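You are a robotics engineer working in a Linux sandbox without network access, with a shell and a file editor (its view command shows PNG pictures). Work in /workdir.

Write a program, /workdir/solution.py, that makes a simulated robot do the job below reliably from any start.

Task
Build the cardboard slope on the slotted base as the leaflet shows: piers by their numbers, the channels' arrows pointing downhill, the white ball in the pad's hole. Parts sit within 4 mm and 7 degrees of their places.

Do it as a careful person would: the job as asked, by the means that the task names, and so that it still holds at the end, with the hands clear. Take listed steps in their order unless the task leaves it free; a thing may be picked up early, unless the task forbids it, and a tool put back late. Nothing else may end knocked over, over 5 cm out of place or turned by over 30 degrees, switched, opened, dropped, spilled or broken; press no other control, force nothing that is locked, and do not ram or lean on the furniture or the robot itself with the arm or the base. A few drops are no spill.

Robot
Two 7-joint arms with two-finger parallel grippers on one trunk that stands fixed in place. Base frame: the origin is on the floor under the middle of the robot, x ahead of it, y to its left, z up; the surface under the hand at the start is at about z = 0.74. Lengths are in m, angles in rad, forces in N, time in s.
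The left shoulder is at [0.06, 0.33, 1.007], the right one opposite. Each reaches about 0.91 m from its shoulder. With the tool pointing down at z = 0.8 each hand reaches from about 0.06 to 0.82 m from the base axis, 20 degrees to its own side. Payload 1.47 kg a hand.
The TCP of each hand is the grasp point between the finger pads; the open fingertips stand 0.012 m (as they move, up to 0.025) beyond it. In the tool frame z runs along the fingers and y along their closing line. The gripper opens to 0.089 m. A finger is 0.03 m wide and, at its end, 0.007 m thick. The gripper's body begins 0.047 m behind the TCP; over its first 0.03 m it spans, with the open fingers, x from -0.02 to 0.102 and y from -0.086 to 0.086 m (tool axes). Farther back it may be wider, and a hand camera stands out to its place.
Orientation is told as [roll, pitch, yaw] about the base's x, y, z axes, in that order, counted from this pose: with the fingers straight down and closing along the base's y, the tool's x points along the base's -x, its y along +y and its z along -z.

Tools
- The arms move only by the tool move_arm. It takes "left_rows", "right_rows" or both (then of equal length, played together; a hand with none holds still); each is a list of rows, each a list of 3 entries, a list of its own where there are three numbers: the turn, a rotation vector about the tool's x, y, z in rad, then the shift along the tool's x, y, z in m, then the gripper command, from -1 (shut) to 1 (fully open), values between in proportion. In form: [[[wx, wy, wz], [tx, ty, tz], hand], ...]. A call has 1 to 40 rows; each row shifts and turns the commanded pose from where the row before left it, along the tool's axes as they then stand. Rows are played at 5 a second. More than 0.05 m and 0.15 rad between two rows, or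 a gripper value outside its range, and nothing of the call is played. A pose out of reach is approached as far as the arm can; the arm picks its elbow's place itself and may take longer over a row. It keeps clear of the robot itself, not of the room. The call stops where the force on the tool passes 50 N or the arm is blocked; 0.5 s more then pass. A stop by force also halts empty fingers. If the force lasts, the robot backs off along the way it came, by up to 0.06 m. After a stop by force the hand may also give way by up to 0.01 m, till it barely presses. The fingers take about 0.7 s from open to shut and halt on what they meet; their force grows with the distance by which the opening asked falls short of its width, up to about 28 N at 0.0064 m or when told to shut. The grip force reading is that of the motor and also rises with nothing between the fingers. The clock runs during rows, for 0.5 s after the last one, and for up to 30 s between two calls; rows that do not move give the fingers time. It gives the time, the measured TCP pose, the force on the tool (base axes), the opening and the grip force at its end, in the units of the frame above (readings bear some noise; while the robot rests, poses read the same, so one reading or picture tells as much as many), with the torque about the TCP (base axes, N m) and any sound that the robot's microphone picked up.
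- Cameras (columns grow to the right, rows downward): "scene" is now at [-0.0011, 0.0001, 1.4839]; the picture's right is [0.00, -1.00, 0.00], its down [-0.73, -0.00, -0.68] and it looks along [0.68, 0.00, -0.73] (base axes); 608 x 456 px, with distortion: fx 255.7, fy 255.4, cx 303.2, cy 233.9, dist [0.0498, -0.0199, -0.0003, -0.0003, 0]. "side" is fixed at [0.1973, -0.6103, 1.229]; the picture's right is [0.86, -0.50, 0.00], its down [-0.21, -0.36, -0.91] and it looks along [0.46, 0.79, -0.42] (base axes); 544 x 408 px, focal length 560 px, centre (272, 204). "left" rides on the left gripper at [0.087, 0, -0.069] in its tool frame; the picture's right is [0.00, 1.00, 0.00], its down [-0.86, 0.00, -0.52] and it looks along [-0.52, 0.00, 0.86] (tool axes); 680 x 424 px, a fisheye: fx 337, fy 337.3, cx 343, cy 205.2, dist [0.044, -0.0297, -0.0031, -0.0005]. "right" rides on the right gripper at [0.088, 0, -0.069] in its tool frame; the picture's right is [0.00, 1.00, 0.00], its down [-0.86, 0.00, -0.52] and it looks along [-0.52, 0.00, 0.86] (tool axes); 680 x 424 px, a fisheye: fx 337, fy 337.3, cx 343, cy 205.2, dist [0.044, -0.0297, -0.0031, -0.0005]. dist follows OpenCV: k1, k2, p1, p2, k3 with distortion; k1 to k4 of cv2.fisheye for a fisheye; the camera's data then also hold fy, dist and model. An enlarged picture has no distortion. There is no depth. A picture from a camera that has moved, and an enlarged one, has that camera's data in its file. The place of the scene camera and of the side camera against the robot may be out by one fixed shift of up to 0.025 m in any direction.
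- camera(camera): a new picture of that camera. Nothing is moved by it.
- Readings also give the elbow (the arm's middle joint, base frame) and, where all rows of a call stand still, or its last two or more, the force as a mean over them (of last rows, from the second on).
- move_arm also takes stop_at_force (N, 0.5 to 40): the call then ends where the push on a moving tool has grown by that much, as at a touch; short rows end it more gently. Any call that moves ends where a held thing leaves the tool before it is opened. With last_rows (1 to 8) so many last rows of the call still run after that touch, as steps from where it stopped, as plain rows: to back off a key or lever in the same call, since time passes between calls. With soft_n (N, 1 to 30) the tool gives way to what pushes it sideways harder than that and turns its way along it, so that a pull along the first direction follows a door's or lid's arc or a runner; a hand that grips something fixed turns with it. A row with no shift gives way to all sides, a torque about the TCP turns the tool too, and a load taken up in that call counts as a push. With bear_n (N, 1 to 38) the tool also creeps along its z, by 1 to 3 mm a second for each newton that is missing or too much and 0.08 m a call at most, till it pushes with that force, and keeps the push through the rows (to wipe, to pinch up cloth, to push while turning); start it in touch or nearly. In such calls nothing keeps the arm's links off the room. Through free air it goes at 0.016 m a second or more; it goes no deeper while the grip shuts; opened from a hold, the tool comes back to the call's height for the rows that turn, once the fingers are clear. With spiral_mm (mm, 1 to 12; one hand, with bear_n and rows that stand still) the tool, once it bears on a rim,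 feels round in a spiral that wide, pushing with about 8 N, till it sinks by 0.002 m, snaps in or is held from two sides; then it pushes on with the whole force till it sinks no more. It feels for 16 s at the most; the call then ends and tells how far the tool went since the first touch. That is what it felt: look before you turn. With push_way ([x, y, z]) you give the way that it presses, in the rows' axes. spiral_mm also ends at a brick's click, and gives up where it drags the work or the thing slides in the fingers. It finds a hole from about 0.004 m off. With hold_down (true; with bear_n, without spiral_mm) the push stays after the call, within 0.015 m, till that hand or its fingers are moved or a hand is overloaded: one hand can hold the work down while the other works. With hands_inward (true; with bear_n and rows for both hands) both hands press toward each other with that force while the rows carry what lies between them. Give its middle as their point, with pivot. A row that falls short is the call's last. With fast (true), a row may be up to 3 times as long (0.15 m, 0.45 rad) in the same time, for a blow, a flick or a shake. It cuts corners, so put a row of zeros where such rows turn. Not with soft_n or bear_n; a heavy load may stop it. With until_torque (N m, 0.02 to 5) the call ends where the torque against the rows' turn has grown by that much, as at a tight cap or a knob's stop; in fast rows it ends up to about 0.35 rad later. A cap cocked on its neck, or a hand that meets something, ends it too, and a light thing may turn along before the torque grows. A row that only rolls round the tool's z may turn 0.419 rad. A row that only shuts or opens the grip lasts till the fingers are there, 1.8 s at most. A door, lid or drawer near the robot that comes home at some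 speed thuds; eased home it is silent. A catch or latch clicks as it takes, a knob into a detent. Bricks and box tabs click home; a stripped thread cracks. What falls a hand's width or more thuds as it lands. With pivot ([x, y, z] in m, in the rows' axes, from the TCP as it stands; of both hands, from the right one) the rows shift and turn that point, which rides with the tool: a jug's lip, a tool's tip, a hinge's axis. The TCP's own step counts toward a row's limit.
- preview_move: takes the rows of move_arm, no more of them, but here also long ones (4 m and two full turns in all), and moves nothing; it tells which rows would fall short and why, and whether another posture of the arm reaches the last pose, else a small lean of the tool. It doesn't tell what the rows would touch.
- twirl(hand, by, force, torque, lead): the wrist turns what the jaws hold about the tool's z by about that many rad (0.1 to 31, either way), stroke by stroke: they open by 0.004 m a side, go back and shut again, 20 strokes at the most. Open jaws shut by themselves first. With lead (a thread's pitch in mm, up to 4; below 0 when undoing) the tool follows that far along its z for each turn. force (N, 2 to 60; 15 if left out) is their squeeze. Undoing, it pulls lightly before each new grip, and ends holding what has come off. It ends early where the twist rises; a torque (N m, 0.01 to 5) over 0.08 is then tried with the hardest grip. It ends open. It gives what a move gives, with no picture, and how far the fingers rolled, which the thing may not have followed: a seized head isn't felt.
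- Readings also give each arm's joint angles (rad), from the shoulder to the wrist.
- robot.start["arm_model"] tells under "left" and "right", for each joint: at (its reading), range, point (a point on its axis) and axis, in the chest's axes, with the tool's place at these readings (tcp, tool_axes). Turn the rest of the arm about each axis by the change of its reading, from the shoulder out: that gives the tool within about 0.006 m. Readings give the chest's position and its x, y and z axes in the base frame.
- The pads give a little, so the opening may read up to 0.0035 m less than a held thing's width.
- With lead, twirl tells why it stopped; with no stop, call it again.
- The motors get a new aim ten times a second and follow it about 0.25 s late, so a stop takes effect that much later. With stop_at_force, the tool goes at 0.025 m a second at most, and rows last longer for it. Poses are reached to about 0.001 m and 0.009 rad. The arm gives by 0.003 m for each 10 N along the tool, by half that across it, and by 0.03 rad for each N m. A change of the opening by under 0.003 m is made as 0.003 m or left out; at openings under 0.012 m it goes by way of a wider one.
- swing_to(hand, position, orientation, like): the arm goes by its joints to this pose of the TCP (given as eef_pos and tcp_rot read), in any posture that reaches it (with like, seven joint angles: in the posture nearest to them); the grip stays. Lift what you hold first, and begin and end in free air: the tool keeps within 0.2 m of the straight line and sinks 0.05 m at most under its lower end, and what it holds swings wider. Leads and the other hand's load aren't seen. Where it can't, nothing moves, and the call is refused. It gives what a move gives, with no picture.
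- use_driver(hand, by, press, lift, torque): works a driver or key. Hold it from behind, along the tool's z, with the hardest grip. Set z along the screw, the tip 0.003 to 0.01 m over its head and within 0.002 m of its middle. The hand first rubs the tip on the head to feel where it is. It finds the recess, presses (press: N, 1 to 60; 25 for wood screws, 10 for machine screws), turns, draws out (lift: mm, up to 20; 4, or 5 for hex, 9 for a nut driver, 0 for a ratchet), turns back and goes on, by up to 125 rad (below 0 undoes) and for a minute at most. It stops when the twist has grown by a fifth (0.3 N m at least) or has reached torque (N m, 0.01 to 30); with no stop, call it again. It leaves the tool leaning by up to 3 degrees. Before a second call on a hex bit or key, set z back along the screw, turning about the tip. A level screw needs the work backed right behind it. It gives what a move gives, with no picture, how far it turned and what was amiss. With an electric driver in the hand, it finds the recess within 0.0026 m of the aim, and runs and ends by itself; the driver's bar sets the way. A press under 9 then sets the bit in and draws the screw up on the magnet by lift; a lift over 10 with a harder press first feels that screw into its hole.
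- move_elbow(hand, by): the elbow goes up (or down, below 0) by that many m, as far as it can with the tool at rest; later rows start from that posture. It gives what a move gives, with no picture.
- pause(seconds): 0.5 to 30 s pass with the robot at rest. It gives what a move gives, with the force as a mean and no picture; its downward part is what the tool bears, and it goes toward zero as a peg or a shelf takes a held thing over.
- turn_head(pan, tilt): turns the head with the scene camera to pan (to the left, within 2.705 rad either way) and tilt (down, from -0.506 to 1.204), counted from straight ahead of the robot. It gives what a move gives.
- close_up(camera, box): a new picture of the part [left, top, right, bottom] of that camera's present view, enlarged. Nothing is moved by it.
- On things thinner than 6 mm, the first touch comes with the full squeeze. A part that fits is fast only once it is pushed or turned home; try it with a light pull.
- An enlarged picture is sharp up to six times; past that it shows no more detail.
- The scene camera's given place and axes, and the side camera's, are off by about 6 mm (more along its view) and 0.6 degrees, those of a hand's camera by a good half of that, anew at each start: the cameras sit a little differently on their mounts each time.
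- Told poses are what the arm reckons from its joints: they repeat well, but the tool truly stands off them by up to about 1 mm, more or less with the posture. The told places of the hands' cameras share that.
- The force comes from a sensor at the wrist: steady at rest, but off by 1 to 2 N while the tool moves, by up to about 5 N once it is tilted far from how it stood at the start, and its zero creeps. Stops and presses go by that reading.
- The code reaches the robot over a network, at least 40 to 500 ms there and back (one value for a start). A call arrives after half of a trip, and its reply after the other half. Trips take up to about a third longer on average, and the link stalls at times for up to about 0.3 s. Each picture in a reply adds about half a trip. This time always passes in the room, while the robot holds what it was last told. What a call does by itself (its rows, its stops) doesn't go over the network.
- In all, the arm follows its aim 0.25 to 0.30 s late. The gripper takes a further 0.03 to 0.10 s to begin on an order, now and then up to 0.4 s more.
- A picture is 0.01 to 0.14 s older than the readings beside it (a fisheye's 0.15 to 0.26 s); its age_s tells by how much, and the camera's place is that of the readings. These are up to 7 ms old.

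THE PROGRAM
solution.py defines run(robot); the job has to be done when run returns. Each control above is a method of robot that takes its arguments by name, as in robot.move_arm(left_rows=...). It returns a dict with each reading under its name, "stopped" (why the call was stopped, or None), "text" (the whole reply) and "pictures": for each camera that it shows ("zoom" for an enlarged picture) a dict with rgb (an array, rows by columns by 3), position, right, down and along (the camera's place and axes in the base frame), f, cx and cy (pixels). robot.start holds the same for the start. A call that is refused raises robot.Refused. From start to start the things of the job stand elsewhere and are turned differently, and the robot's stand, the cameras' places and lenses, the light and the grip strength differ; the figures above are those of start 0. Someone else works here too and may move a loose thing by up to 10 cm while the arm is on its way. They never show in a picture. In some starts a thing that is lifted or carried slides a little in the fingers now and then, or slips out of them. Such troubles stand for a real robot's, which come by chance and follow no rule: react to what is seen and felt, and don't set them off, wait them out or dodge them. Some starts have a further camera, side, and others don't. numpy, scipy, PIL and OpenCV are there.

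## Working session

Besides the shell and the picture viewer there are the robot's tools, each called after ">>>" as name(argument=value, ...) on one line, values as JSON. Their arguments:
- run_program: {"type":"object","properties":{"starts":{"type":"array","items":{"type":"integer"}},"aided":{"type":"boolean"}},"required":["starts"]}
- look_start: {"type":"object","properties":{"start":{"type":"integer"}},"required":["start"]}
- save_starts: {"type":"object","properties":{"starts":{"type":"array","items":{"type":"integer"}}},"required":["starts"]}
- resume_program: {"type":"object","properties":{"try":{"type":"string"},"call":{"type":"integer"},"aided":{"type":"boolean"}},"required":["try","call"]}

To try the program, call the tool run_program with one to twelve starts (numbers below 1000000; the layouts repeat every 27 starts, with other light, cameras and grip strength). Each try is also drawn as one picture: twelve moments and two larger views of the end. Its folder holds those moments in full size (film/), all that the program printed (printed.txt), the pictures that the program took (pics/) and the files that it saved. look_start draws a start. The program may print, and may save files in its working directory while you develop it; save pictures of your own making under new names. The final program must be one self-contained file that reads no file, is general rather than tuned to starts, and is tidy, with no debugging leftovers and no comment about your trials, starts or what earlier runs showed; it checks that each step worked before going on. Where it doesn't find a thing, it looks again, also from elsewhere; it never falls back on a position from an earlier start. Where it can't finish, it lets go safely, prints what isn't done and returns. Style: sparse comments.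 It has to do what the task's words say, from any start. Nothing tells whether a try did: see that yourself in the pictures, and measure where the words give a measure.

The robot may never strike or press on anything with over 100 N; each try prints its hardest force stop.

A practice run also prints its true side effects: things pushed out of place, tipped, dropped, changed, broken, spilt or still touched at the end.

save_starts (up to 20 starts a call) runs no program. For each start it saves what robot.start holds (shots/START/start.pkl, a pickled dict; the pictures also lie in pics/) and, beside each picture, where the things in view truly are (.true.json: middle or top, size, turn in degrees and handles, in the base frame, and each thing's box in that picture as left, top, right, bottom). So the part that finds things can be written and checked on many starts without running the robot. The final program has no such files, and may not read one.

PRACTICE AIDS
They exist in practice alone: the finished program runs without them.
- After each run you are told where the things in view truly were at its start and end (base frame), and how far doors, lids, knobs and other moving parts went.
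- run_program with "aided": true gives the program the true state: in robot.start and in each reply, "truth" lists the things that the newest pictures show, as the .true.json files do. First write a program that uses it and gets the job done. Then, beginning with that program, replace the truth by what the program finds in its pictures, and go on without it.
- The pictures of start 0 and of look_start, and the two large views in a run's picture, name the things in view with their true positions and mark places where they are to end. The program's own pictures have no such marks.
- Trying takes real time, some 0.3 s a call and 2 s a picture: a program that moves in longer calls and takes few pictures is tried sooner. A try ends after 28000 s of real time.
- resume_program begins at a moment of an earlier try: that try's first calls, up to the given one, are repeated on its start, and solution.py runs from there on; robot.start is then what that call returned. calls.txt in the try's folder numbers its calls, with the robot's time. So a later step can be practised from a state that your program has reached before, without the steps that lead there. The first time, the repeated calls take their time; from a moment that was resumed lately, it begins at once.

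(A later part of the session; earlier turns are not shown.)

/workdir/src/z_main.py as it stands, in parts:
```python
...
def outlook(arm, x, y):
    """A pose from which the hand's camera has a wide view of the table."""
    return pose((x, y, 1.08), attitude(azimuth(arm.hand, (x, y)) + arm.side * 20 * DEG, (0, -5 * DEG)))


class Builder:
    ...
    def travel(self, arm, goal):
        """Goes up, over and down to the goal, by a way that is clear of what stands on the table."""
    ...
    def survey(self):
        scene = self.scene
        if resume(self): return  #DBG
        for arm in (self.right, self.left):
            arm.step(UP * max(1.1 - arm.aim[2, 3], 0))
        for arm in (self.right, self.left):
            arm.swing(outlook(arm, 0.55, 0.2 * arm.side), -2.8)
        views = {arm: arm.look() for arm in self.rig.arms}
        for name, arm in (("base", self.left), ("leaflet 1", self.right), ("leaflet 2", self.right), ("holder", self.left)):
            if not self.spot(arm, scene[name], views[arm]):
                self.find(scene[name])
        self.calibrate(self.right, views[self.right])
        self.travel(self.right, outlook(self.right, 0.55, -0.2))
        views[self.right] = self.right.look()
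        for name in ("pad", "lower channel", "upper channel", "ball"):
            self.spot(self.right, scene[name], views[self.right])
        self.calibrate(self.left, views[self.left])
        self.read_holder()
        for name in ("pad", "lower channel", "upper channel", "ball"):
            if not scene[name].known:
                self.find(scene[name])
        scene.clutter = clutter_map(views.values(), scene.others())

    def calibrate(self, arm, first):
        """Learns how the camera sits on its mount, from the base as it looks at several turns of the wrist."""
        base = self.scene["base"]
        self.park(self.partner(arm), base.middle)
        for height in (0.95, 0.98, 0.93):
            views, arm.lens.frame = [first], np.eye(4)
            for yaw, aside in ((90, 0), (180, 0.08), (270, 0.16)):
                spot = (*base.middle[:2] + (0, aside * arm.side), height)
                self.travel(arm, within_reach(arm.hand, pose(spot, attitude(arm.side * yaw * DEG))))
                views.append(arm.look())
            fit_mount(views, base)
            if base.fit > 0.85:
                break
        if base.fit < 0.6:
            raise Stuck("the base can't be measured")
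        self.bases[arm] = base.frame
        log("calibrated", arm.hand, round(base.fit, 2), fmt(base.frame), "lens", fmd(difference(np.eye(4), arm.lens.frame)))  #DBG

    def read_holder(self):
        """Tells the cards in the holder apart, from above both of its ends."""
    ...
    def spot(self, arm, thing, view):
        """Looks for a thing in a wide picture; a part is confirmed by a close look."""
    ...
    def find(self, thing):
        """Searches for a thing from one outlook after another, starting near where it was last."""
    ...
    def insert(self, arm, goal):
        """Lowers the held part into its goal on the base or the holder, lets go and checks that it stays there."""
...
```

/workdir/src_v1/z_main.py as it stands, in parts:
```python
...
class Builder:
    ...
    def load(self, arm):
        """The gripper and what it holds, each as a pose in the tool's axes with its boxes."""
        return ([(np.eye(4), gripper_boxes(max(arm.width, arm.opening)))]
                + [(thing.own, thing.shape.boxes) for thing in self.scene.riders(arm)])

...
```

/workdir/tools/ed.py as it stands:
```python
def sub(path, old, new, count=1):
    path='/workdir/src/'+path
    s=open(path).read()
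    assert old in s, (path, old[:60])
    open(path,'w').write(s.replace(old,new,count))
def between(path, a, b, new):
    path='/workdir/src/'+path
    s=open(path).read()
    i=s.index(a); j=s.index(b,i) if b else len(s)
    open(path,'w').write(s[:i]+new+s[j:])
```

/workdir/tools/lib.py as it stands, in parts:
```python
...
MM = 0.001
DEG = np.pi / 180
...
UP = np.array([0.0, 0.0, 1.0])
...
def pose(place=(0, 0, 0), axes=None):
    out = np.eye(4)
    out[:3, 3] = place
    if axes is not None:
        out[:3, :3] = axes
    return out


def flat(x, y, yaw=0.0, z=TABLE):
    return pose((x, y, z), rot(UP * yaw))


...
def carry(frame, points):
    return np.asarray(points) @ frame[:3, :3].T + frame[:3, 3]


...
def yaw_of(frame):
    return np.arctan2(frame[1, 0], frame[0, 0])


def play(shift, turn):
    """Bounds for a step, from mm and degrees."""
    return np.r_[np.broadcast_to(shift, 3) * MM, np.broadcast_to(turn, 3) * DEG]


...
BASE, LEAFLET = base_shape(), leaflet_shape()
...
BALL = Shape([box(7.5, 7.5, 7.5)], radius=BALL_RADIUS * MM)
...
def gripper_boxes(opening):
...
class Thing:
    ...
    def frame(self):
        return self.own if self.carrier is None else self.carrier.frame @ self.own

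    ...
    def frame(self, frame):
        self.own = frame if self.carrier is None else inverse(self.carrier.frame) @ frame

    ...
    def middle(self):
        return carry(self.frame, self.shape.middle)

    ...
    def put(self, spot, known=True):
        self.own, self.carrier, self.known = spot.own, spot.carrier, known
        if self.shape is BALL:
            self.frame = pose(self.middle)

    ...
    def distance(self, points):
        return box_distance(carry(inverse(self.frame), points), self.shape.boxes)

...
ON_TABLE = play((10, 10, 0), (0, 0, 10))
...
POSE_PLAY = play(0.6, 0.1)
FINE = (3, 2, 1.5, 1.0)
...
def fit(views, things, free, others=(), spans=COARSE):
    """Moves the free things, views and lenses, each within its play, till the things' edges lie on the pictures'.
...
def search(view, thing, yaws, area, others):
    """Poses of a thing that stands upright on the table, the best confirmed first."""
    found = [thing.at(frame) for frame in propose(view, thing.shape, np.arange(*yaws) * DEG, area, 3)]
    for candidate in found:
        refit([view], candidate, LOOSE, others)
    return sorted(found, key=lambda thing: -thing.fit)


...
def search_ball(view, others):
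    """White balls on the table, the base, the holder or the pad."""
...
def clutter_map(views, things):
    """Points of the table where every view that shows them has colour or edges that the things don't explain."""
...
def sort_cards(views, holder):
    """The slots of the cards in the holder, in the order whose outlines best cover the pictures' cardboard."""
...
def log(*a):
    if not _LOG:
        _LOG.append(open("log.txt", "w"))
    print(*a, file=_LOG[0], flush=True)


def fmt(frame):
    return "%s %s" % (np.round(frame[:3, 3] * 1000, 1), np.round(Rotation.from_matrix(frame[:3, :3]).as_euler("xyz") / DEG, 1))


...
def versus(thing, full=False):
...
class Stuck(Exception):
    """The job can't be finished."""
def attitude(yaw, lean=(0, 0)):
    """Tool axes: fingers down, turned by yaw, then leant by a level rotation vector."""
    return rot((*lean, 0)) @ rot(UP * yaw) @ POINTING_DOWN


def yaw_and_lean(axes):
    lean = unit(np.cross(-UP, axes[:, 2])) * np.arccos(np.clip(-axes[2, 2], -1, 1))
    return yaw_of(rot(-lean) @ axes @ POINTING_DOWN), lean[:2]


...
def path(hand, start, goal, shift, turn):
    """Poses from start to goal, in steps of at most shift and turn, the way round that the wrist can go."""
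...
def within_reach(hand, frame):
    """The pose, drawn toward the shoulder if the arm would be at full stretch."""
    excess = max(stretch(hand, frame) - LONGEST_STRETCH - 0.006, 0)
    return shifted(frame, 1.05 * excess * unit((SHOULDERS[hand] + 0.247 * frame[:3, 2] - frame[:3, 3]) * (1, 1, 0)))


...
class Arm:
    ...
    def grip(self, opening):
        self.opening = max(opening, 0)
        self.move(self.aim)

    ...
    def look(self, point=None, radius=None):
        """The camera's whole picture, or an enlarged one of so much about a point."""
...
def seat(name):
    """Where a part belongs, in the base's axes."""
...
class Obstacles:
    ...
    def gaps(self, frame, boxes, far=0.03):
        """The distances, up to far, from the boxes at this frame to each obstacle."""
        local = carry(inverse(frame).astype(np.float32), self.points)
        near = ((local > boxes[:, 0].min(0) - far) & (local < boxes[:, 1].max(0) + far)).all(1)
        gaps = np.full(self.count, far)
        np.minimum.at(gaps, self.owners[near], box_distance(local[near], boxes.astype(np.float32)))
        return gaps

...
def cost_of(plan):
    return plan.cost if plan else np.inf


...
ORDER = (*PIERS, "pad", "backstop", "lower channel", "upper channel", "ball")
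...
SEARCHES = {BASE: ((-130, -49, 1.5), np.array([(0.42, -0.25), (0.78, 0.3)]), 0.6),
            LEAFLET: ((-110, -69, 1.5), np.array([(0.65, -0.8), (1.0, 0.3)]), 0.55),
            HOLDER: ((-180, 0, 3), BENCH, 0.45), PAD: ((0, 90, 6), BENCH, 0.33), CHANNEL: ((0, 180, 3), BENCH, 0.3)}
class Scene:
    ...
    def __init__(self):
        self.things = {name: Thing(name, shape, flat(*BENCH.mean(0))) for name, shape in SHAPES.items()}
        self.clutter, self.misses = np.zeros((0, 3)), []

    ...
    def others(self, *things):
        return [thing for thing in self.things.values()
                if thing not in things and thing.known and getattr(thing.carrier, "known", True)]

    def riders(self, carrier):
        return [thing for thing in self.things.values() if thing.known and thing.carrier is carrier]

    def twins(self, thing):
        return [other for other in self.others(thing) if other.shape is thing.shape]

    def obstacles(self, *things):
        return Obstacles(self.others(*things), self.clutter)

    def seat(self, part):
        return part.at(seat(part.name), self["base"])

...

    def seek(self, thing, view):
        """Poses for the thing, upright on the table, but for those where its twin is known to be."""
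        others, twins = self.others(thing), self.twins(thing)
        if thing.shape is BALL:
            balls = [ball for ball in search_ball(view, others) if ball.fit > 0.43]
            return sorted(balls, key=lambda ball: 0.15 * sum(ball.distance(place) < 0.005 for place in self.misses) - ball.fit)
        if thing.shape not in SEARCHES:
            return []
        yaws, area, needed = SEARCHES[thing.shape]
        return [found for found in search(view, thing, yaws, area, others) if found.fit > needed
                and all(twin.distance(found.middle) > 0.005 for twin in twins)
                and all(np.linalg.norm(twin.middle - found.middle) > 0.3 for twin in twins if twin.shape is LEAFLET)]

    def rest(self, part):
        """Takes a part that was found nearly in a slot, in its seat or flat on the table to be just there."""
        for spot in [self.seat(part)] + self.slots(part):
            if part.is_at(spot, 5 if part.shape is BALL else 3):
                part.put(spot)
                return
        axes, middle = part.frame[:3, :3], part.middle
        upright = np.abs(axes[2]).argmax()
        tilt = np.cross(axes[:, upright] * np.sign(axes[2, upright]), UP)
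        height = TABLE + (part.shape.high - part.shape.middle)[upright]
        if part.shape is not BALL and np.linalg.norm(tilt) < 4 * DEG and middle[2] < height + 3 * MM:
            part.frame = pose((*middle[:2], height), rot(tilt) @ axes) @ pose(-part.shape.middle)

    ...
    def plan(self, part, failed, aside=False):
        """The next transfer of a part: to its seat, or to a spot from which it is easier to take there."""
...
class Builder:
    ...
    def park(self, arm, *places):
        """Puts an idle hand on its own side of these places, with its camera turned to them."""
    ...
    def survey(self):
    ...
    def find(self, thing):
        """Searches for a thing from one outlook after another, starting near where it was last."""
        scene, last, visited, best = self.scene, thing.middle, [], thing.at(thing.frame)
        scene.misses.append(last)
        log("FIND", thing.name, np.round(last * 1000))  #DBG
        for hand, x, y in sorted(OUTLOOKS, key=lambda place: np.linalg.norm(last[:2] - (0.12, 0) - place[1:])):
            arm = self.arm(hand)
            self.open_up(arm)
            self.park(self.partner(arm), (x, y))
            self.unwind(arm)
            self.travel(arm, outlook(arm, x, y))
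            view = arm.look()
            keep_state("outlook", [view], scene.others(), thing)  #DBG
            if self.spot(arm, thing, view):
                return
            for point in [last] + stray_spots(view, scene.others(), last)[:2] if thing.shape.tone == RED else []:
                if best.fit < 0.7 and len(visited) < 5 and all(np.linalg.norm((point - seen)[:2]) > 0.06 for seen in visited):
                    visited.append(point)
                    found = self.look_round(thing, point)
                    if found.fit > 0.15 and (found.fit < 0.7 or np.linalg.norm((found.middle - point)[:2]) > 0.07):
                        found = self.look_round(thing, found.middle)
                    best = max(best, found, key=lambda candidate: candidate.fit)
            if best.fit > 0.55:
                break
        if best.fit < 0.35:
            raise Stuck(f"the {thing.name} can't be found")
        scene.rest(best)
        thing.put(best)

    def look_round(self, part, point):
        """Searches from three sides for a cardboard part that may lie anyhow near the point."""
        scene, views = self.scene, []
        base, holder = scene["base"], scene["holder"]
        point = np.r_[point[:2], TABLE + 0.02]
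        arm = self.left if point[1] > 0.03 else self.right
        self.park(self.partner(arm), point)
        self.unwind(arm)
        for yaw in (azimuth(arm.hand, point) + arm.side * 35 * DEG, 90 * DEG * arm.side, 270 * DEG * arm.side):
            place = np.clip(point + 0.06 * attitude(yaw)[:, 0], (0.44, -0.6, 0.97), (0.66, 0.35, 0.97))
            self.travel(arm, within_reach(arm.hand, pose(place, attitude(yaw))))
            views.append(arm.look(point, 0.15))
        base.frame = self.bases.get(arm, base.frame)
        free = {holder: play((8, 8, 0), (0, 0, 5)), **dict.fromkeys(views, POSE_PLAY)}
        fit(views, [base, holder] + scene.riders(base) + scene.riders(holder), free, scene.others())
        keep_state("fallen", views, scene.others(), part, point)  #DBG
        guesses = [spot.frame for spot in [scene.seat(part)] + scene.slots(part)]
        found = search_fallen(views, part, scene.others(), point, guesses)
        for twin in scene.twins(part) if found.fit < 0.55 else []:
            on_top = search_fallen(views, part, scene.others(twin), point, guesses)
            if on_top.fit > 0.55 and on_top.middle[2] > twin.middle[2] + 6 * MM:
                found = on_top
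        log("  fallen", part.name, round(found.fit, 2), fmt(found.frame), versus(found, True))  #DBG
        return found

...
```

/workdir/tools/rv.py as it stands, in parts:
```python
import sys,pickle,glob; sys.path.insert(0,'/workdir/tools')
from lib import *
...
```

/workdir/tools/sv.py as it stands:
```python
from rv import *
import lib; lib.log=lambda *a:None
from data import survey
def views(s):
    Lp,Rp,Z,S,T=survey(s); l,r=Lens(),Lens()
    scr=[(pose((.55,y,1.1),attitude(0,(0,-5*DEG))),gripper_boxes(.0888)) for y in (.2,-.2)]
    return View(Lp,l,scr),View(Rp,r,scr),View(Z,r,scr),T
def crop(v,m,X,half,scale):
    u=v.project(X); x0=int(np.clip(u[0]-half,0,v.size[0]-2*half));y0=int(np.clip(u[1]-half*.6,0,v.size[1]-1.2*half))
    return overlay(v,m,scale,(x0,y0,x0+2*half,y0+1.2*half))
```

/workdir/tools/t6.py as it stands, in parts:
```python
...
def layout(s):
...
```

```bash
cd /workdir; grep -h "^holder" runs/0[23][0-9]_*/log.txt | awk '$2>0.6' | grep -o "'[0-9p] [0-9.]*'" | tr -d "'" | awk '{print $2}' | sort -n | awk '{a[NR]=$1} END{print NR, a[1],a[2],a[3],a[5],a[10],a[int(NR/2)]}'; grep -h "^holder" runs/0[23][0-9]_*/log.txt | awk '{print $2}' | sort -n | uniq -c; for r in 024_start22 033_start27 033_start38; do grep -A12 "^order" runs/$r/log.txt | grep -v "^    #" | cut -c1-150; done; grep -h "^seek leaflet\|^seek ball\|confirm ball\|^calib" runs/039_start51/log.txt runs/024_start24/log.txt
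```

```text
280 0.15 0.20 0.21 0.26 0.36 0.88
      1 0.22
      1 0.27
      1 0.32
      1 0.33
     24 0.99
     32 1.0
order [6648. 5704. 4611. 3816.]
holder 0.27 [702.1 240.3 740. ] [  0.    0.  -80.4] vs truth [8.1 1.3 0. ] ['1 0.18', '2 0.19', '3 0.07', '4 0.00', 'p 0.01']
== pier 1 left cost 0.0 grip [ 0.   0.  88.8] [-180.    0.   90.] open 20 to base [557.8 199.4 746. ] [  0.    0.  -89.9]
  holder fit 0.89 vs truth [-1.5 -0.6  0. ]
  confirm pier 1 0.57 [  0.2 -10.5   0. ] [ 0.   0.1 -0.6] vs truth [-1.5 -1.2  0. ]
  holder fit 0.75 vs truth [-1.5 -0.6  0. ]
  confirm pier 1 0.46 [ 0.  -0.1 -0. ] [ 0.  -0.  -0.2] vs truth [-1.6 -1.2  0. ]
order [8837. 8073. 7058. 6226.]
holder 0.32 [650.2 255.8 740. ] [ 0.   0.  87.8] vs truth [10.2 -1.2  0. ] ['1 0.04', '2 0.06', '3 0.25', '4 0.24', 'p 0.23']
== pier 1 left cost 0.0 grip [ 0.   0.  88.8] [180.   0. -90.] open 20 to base [559.4 299.9 746. ] [ 0.   0.  89.9]
  holder fit 0.98 vs truth [-0.2 -0.1  0. ]
  confirm pier 1 0.7 [ 0.9 10.5  0. ] [ 0.  -0.2 -0.1] vs truth [ 0.2 -0.1  0. ]
  holder fit 0.85 vs truth [ 0.1 -0.3  0. ]
  confirm pier 1 0.65 [-0.1 -0.2  0. ] [-0.  -0.1  0.1] vs truth [ 0.4 -0.2  0. ]
order [9762. 8976. 8846. 8254.]
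holder 0.33 [671.5 201.  740. ] [ 0.   0.  75.9] vs truth [10.5 -3.   0. ] ['1 0.10', '2 0.10', '3 0.43', '4 0.37', 'p 0.28']
== pier 1 left cost 0.0 grip [ 0.   0.  88.8] [180.   0. -90.] open 20 to base [559.9 199.3 746. ] [ 0.  0. 90.]
  holder fit 1.0 vs truth [ 0.9 -0.3  0. ]
  confirm pier 1 0.75 [ 0.4 10.   0. ] [-0.  -0.2  0.2] vs truth [ 0.  -0.2 -0. ]
  holder fit 1.0 vs truth [ 0.9 -0.4  0. ]
  confirm pier 1 0.77 [-0.  0.  0.] [-0. -0. -0.] vs truth [ 0.  -0.2  0. ]
seek leaflet 1 0.9 [783.9 -20.9 739.8] [  0.1  -0.1 -92.4]
seek leaflet 2 0.86 [ 789.6 -539.5  740. ] [  0.    0.1 -89.8]
calibrated right 1.0 [558.6  29.6 740. ] [  0.   0. -90.] lens [ 1.2  3.7 -5.4] [-0.2 -0.4  0.1]
seek ball 1.0 [ 846.5 -276.6  749.5] [0. 0. 0.]
  confirm ball 0.92 [ 1.5 -0.1  0. ] [0. 0. 0.] vs truth [ 0.  -0.7  0.5]
calibrated left 1.0 [559.7  30.8 740. ] [  0.    0.  -89.9] lens [-0.2 -2.5 -2.9] [ 0.5 -0.2 -0.1]
seek leaflet 1 0.9 [ 792.8 -546.3  740. ] [ -0.    0.  -89.9]
seek leaflet 2 0.86 [788.2 -25.8 739.9] [ -0.   -0.1 -92.5]
calibrated right 1.0 [557.7  30.2 740. ] [  0.   0. -90.] lens [ 0.5  2.  -6.9] [-0.   0.3 -0.1]
seek ball 1.0 [ 846.7 -276.4  749.5] [0. 0. 0.]
  confirm ball 0.88 [1.1 0.5 0. ] [0. 0. 0.] vs truth [-0.2  0.1  0.5]
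calibrated left 1.0 [559.8  29.3 740. ] [  0.    0.  -89.8] lens [-1.2 -3.2  8.3] [-0.  -0.2 -0.1]
  confirm ball 1.0 [-2.5  0.1  0. ] [0. 0. 0.] vs truth [-2.8  0.2  0.5]
  confirm ball 1.0 [-0.1 -0.5  0. ] [0. 0. 0.] vs truth [-2.8 -0.3  0.5]
```

```bash
cd /workdir; python - <<'EOF'
import sys; sys.path.insert(0,'/workdir/tools')
from ed import *
between('z_main.py','        for name, arm in (("base", self.left)','    def calibrate(','''        if not self.spot(self.left, scene["base"], views[self.left]):
            self.find(scene["base"])
        self.calibrate(self.right, views[self.right])
        self.travel(self.right, outlook(self.right, 0.55, -0.2))
        views[self.right] = self.right.look()
        spread = [scene[name] for name in ("leaflet 1", "leaflet 2", "pad", "lower channel", "upper channel", "ball")]
        for thing in spread:
            self.spot(self.right, thing, views[self.right])
        self.calibrate(self.left, views[self.left])
        self.spot(self.left, scene["holder"], views[self.left])
        while not (scene["holder"].known and self.read_holder()):
            self.find(scene["holder"])
        for thing in spread:
            if not thing.known:
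                self.find(thing)
        scene.clutter = clutter_map(views.values(), scene.others())

''')
EOF
grep -n "def read_holder" -A 18 src/z_main.py; cd tools; cat t6.py; ls ../shots | head -30; python - <<'EOF'
import json,glob
for f in glob.glob('/workdir/shots/24/pics/*.true.json'):
    for t in json.load(open(f)) if isinstance(json.load(open(f)),list) else json.load(open(f))['things']:
        if 'leaf' in t['name'] or 'white ball' in t['name']: print(f[-20:],t)
EOF
```

```text
120:    def read_holder(self):
121-        """Tells the cards in the holder apart, from above both of its ends."""
122-        scene, arm, views = self.scene, self.left, []
123-        holder = scene["holder"]
124-        for along in (-0.06, 0.06):
125-            x, y, z = carry(holder.frame, (along, 0, 0.2))
126-            self.travel(arm, within_reach(arm.hand, pose((x - 0.1, min(y, 0.36), z), attitude(np.pi, (0, -25 * DEG)))))
127-            views.append(arm.look(holder.middle + UP * 0.04, 0.13))
128-        holder.frame = flat(*holder.frame[:2, 3], yaw_of(holder.frame))
129-        fit(views, [holder], {holder: ON_TABLE, views[1]: POSE_PLAY}, scene.others(), (12, 8, 5) + FINE)
130-        for card in sort_cards(views, holder):
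131-            scene[card.name].put(card)
132-        free = {holder: play((3, 3, 0), (0, 0, 2)), views[1]: POSE_PLAY}
133-        fit(views, [holder] + scene.riders(holder), free, scene.others(), FINE)
134-        log("holder", round(holder.fit, 2), fmt(holder.frame), versus(holder), [c.name[-1] + " %.2f" % c.fit for c in scene.riders(holder)])  #DBG
135-
136-    def spot(self, arm, thing, view):
137-        """Looks for a thing in a wide picture; a part is confirmed by a close look."""
138-        for found in self.scene.seek(thing, view):
from sv import *
import time
def layout(s):
    T=survey(s)[4]
    K,cl=pickle.load(open('/workdir/view/lay%d.pkl'%s,'rb')); K=dict(K)
    S=Scene()
    def put(n,f,c=None):
        S[n].put(S[n].at(f))
        if c: S[n].put(S[n].at(inverse(c.frame)@f,c))
    put('base',K['base']);put('leaflet 1',K['leaf0']);put('leaflet 2',K['leaf1'])
    def tf(t,z=TABLE): return flat(*t['centre'][:2],t['yaw']*DEG,z)
    ch=[]
    for t in sorted(T,key=lambda t:t['name']!='pier holder'):
        n=t['name']
        if n=='pier holder': put('holder',tf(t))
        if n in('card pier','card backstop'):
            k=[k for k,h in HEIGHTS.items() if abs(h-t['size'][2]*1000)<.4][0]; put(k,tf(t,.746),S['holder'])
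        if n=='card channel': ch.append(tf(t))
        if n=='target pad': put('pad',tf(t))
        if n=='white ball': put('ball',flat(*t['centre'][:2],0,.7495))
    ch.sort(key=lambda f:f[0,3])
    put('lower channel',ch[0]);put('upper channel',ch[1])
    keep=np.ones(len(cl),bool)
    for t in S.others(): keep&=box_distance(carry(inverse(t.frame),cl),t.shape.boxes)>.02
    S.clutter=cl[keep]
    return S
def run_plan(S,n,verbose=True):
    part=S[n]; out=''
    for k in range(4):
        p=S.plan(part,[])
        if not p: out+=n+' NONE '; break
        y,l=yaw_and_lean((part.frame@p.grip.tool)[:3,:3]); y2,l2=yaw_and_lean((p.goal.frame@p.grip.tool)[:3,:3])
        out+='%s:%s%.0f w%.0f l%.0f/%.0f%s '%(n[0]+n[-1],p.hand[0].upper(),p.cost,p.grip.width*1000,np.linalg.norm(l)/DEG,np.linalg.norm(l2)/DEG,{'base':'','holder':'>H','table':'>T'}[getattr(p.goal.carrier,'name','table')])
        part.put(p.goal)
        if part.carrier is S["base"]: break
    part.put(S.seat(part))
    return out
if __name__=='__main__':
  for s in map(int,sys.argv[1:]):
    S=layout(s); t0=time.time(); print(s,end=' ')
    for n in ORDER:
        if n=='lower channel': S.name_channels()
        print(run_plan(S,n),end='')
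    print('%.1fs'%(time.time()-t0))
0
1
10
11
12
13
14
15
16
17
18
19
2
20
21
22
23
24
25
26
3
4
5
6
7
8
9
```

```bash
cd /workdir; python - <<'EOF'
import sys; sys.path.insert(0,'/workdir/tools')
from ed import *
sub('z_main.py','''        self.spot(self.left, scene["holder"], views[self.left])
        while not (scene["holder"].known and self.read_holder()):
            self.find(scene["holder"])
''','''        self.spot(self.left, scene["holder"], views[self.left])
        self.read_holder()
''')
between('z_main.py','    def read_holder(self):','    def spot(','''    def read_holder(self):
        """Tells the cards in the holder apart, from above both of its ends."""
        scene, arm, holder = self.scene, self.left, self.scene["holder"]
        for _ in range(5):
            if not holder.known:
                self.find(holder)
                self.park(self.right, holder.middle)
            views = []
            for along in (-0.06, 0.06):
                x, y, z = carry(holder.frame, (along, 0, 0.2))
                self.travel(arm, within_reach(arm.hand, pose((x - 0.1, min(y, 0.36), z), attitude(np.pi, (0, -25 * DEG)))))
                views.append(arm.look(holder.middle + UP * 0.04, 0.13))
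            holder.frame = flat(*holder.frame[:2, 3], yaw_of(holder.frame))
            fit(views, [holder], {holder: ON_TABLE, views[1]: POSE_PLAY}, scene.others(), (12, 8, 5) + FINE)
            for card in sort_cards(views, holder):
                scene[card.name].put(card)
            free = {holder: play((3, 3, 0), (0, 0, 2)), views[1]: POSE_PLAY}
            fit(views, [holder] + scene.riders(holder), free, scene.others(), FINE)
            log("holder", round(holder.fit, 2), fmt(holder.frame), versus(holder), [c.name[-1] + " %.2f" % c.fit for c in scene.riders(holder)])  #DBG
            holder.known = holder.fit > 0.7
            if holder.known:
                return
        raise Stuck("the cards in the holder can't be told apart")

''')
between('g_scene.py','    def seek(self, thing, view):','    def rest(','''    def seek(self, thing, view):
        """Poses for the thing, upright and apart from its twin: the best first, those where it was missed later."""
        others, found = self.others(thing), []
        if thing.shape is BALL:
            found = [ball for ball in search_ball(view, others) if ball.fit > 0.43]
        elif thing.shape in SEARCHES:
            yaws, area, needed = SEARCHES[thing.shape]
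            found = [spot for spot in search(view, thing, yaws, area, others) if spot.fit > needed]
        for twin in self.twins(thing):
            found = [spot for spot in found if twin.distance(spot.middle) > 0.005
                     and (twin.shape is not LEAFLET or np.linalg.norm(twin.middle - spot.middle) > 0.3)]
        return sorted(found, key=lambda spot: 0.15 * np.sum(np.linalg.norm(self.misses - spot.middle, axis=1) < 0.013) - spot.fit)

''')
sub('g_scene.py','self.clutter, self.misses = np.zeros((0, 3)), []','self.clutter = self.misses = np.zeros((0, 3))')
sub('z_main.py','scene.misses.append(last)','scene.misses = np.r_[scene.misses, [last]]')
sub('c_wfind.py','''    """Poses of a thing that stands upright on the table, the best confirmed first."""''','''    """Poses of a thing that stands upright on the table."""''')
sub('c_wfind.py','''    return sorted(found, key=lambda thing: -thing.fit)''','''    return found''')
EOF
python tools/build.py; cd tools; cat > tb2.py <<'EOF'
from t6 import *
import lib; lib.log=lambda *a:None
import json
T=survey(24)[4]
print([t for t in T if 'leaf' in t['name'] or 'white ball' in t['name']])
S=layout(24)
for n in ORDER[:-1]: S[n].put(S.seat(S[n]))
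print(fmt(S['leaflet 1'].frame),fmt(S['leaflet 2'].frame))
def show(tag):
    p=S.plan(S['ball'],[])
    if not p: print(tag,'NONE'); return
    f=S['ball'].frame@p.grip.tool; y,l=yaw_and_lean(f[:3,:3])
    print(tag,p.hand,'%.0f'%p.cost,np.round(l/DEG),round(y/DEG),'open',p.grip.opening,getattr(p.goal.carrier,'name','table'),np.round(S.obstacles(S['ball']).gaps(f,gripper_boxes(p.grip.opening))*1000,1))
show('lay')
for a,b in (((783.9,-20.9,-92.4),(789.6,-539.5,-89.8)),((788.2,-25.8,-92.5),(792.8,-546.3,-89.9))):
    S['leaflet 1'].own=flat(a[0]*MM,a[1]*MM,a[2]*DEG); S['leaflet 2'].own=flat(b[0]*MM,b[1]*MM,b[2]*DEG); show(a)
EOF
python tb2.py; grep -A22 "^== ball" ../runs/024_start24/log.txt | sed 's/  */ /g' | cut -c1-190
```

```text
[{'name': 'white ball', 'centre': [0.848, -0.276, 0.749], 'size': [0.019, 0.019, 0.019], 'yaw': 83.0, 'tilt': 0, 'foot_top_z': [0.74, 0.759]}]
[ 793.5 -540.9  739.6] [ -0.    0.  -90.1] [790.2 -20.8 738.3] [ -0.   -0.2 -92.7]
lay right 192 [ 10. -59.] -170 open 0.024 base [30.  30.  -2.3  1.9 30.  30.  30.  30.  30.  30.  30.  30.  -1.2]
(783.9, -20.9, -92.4) NONE
(788.2, -25.8, -92.5) right 262 [ 10. -59.] -170 open 0.024 base [30.  30.  -0.5 -2.5 30.  30.  30.  30.  30.  30.  30.  30.  -1.2]
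== ball right cost 303.1 grip [-13.5 -2.4 16.2] [180. -60. 10.] open 25 to base [ 557. -118.5 780.6] [ -16.7 58.5 -109.5]
 #223 475s l [ 550. 262. 1048.1] y-90.1 l[-15.1 -0.2] w88.4/0 F[-0.1 -0.5 0.2] e0.33 J[ 0.3 0. -0.3 1.8 0.3 1.3 1.5] 
 #224 476s r [558.4 125.9 894. ] y90.5 l[ 8. -0.] w35.6/0 F[ 0.1 -0.5 0. ] e-0.16 J[ 0.9 0.7 -0.2 1.3 0.3 1.1 2.1] 
 #225 482s r [ 834.6 -277. 895.7] y-169.8 l[ 10.4 -59.7] w25.5/0 F[ 0.5 -0.7 -0.6] e-0.34 J[-0.1 0.8 0. 1.6 -0.4 -0.4 0.3] 
 #226 view 83 right
 confirm ball 1.0 [-2.5 0.1 0. ] [0. 0. 0.] vs truth [-2.8 0.2 0.5]
 #227 488s r [ 831.8 -277.8 790.1] y-169.8 l[ 10.5 -58.8] w25.5/0 F[ 0.6 -0.7 -0.6] e-0.33 J[-0. 1.1 -0. 1.5 -0.4 -0.5 0.2] {'stop_at_force': 6} 
 #228 view 84 right
 confirm ball 1.0 [-0.1 -0.5 0. ] [0. 0. 0.] vs truth [-2.8 -0.3 0.5]
 #229 490s r [ 831.6 -279. 790. ] y-169.8 l[ 10.5 -58.8] w25.5/0 F[ 0.6 -0.6 -0.5] e-0.33 J[-0. 1.1 -0. 1.5 -0.4 -0.5 0.2] 
 #230 493s r [ 832. -278.5 765.8] y-169.8 l[ 10.5 -58.8] w25.5/0 F[ 0.2 -0.8 -0.2] e-0.33 J[-0. 1.1 -0. 1.5 -0.3 -0.5 0.2] {'stop_at_force': 5} 
 at grip [ 0.3 -0.1 0.3] [ 0.1 -0.3 -0.1] 
 #231 495s r [ 831.9 -278.5 765.7] y-169.8 l[ 10.5 -58.8] w18.7/16 F[ 0.3 -0.8 -0.2] e-0.33 J[-0. 1.1 -0. 1.5 -0.3 -0.5 0.2] 
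 #232 496s r [ 832.1 -278.8 783.8] y-169.8 l[ 10.5 -58.8] w18.7/16 F[ 0.1 -0.8 -0.7] e-0.33 J[-0. 1.1 -0. 1.5 -0.4 -0.5 0.2] 
 #233 504s r [ 557.5 -126. 820.8] y90.1 l[0.3 0.1] w18.7/16 F[ 0.2 -0.5 -0.1] e-0.26 J[ 0.4 0.4 -0.1 1.9 0. 0.8 1.9] 
 #234 view 85 right
 inspect ball base 1.00 [0.3 0. 0.4] [ 0. 0. -0.1] part 1.00 [ 2.1 -0.7 0.7] [-0. 0. -0.] dev [-14.5 -3.6 11. ] [-0. -0. 0.] vs truth [-1.6 -0.2 0.7]
 #235 506s r [ 558.6 -124.9 810.1] y90.1 l[0.3 0.2] w18.7/17 F[-0.2 -0.6 0. ] e-0.26 J[ 0.4 0.4 -0.1 1.9 0. 0.8 1.9] {'stop_at_force': 5} 
 #236 view 86 right
 inspect ball base 1.00 [ 0.4 -0.1 0.2] [ 0. 0. -0.1] part 1.00 [-0.6 -0.1 -0.5] [-0. 0. -0.] dev [-6.9 -1. 4.2] [-0. -0. -0.] vs truth [-1.5 -0.3 0.2]
 #237 508s r [ 558.4 -124.8 808.5] y90.1 l[0.3 0.2] w18.7/16 F[ 0.2 -0.8 0. ] e-0.26 J[ 0.4 0.4 -0.1 1.9 0. 0.8 1.9] 
 ready [-5.5 -1. 3.3] [-0. -0. -0.]
 #238 511s r [ 558.8 -124.4 803.4] y90.1 l[0.3 0.2] w18.7/16 F[-0.1 -0.9 0.6] e-0.26 J[ 0.4 0.4 -0.1 1.9 0. 0.8 1.9] {'stop_at_force': 4} stopped in row 9 (right hand): the force on the tool
```

```bash
cd /workdir/tools; cat > tb3.py <<'EOF'
from t6 import *
import lib; lib.log=lambda *a:None
for s in range(27):
    S=layout(s); b=S['ball']; m=b.middle; base=S['base'].middle
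    L=sorted([S['leaflet 1'],S['leaflet 2']],key=lambda t:t.middle[1])
    near=sorted((float(t.distance(m))*1000,t.name) for t in S.others(b))[0]
    cl=np.linalg.norm((S.clutter-m)[:,:2],axis=1).min()*1000
    for n in ORDER[:-1]: S[n].put(S.seat(S[n]))
    p=S.plan(b,[])
    print(s,np.round(m[:2]*1000),'rel',np.round((m-base)[:2]*1000),'leaf',*[np.round((t.frame[:2,3]-base[:2])*1000) for t in L],'%.0f'%(yaw_of(L[1].frame)/DEG),'gap %.0f'%((L[1].frame[1,3]-L[0].frame[1,3])*1000-420),'near %.0f %s clutter %.0f'%(*near,cl),'cost %.0f'%cost_of(p))
EOF
python tb3.py
```

```text
0 [ 773. -197.] rel [ 217. -330.] leaf [ 231. -569.] [220. -16.] -93 gap 133 near 35 leaflet 2 clutter 41 cost 6
1 [ 775. -129.] rel [ 214. -259.] leaf [ 241. -577.] [226.  76.] -88 gap 233 near 90 lower channel clutter 36 cost 6
2 [ 740. -166.] rel [ 176. -198.] leaf [ 233. -571.] [235.   5.] -90 gap 155 near 61 leaflet 1 clutter 74 cost 6
3 [ 785. -210.] rel [ 224. -240.] leaf [ 233. -574.] [230.  17.] -93 gap 171 near 47 leaflet 1 clutter 56 cost 6
4 [ 832. -322.] rel [ 266. -292.] leaf [ 243. -561.] [225. -32.] -91 gap 109 near 50 leaflet 1 clutter 84 cost 10
5 [ 810. -191.] rel [ 249. -272.] leaf [ 236. -574.] [233.  21.] -93 gap 176 near 76 upper channel clutter 66 cost 6
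6 [ 576. -243.] rel [  15. -275.] leaf [ 236. -569.] [225.  56.] -93 gap 205 near 38 pad clutter 117 cost 6
7 [ 644. -287.] rel [  85. -318.] leaf [ 239. -576.] [223. -62.] -92 gap 94 near 60 pad clutter 53 cost 6
8 [ 716. -285.] rel [ 107. -365.] leaf [ 244. -579.] [232.  15.] -87 gap 174 near 78 lower channel clutter 46 cost 6
9 [ 763. -226.] rel [ 204. -359.] leaf [ 237. -577.] [233. -48.] -94 gap 109 near 39 leaflet 1 clutter 48 cost 6
10 [ 772. -207.] rel [ 210. -239.] leaf [ 241. -574.] [232.  48.] -86 gap 202 near 36 upper channel clutter 46 cost 6
11 [ 812. -187.] rel [ 251. -217.] leaf [ 239. -583.] [219.  51.] -92 gap 214 near 57 leaflet 1 clutter 94 cost 7
12 [ 831. -296.] rel [ 272. -330.] leaf [ 238. -568.] [213.  28.] -93 gap 176 near 28 leaflet 1 clutter 88 cost 13
13 [ 664. -295.] rel [ 111. -330.] leaf [ 243. -571.] [233.  69.] -94 gap 220 near 72 pad clutter 35 cost 6
14 [ 654. -349.] rel [  94. -331.] leaf [ 240. -576.] [248. -94.] -91 gap 62 near 132 base clutter 49 cost 6
15 [ 801. -202.] rel [ 244. -285.] leaf [ 241. -581.] [245.  20.] -92 gap 181 near 86 leaflet 1 clutter 65 cost 6
16 [ 802. -240.] rel [ 240. -273.] leaf [ 240. -577.] [221.   2.] -92 gap 159 near 63 leaflet 2 clutter 58 cost 6
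17 [ 713. -167.] rel [ 156. -196.] leaf [ 241. -572.] [230.  49.] -88 gap 201 near 50 upper channel clutter 77 cost 6
18 [ 847. -160.] rel [ 280. -239.] leaf [ 244. -582.] [220.  28.] -90 gap 190 near 58 leaflet 2 clutter 29 cost 10
19 [ 806. -104.] rel [ 254. -231.] leaf [ 237. -581.] [240.  82.] -89 gap 243 near 101 upper channel clutter 90 cost 8
20 [ 629. -289.] rel [  20. -263.] leaf [ 243. -570.] [227. -88.] -87 gap 63 near 38 base clutter 129 cost 6
21 [ 864. -337.] rel [ 307. -268.] leaf [ 236. -571.] [245.  20.] -91 gap 171 near 77 leaflet 1 clutter 124 cost 9
22 [ 833. -270.] rel [ 266. -303.] leaf [ 243. -581.] [227.   0.] -94 gap 161 near 67 leaflet 1 clutter 89 cost 8
23 [ 863. -235.] rel [ 305. -266.] leaf [ 242. -573.] [237.  54.] -88 gap 208 near 98 leaflet 1 clutter 119 cost 10
24 [ 848. -276.] rel [ 291. -308.] leaf [ 236. -573.] [233. -53.] -93 gap 100 near 42 leaflet 2 clutter 108 cost 192
25 [ 784. -104.] rel [ 224. -232.] leaf [ 235. -575.] [226.  81.] -88 gap 236 near 105 leaflet 1 clutter 62 cost 6
26 [ 730. -177.] rel [ 117. -155.] leaf [ 241. -580.] [248. -87.] -89 gap 73 near 28 lower channel clutter 125 cost 6
```

```bash
cd /workdir; wc -l src/*.py; grep -n "crowding" -n src/*.py
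```

```text
  109 src/a_geom.py
  216 src/b_shapes.py
  210 src/c_vision.py
  288 src/c_wfind.py
  121 src/d_dbg.py
  216 src/e_arm.py
  210 src/f_plan.py
  123 src/g_scene.py
  438 src/z_main.py
 1931 total
src/f_plan.py:141:    def crowding(self, frame, opening):
src/f_plan.py:203:            at_start[g] = obstacles.crowding(starts[g], grip.opening)
src/f_plan.py:205:            cost += at_start[g] + obstacles.crowding(ends[s, t, g], grip.width + LET_GO)
```

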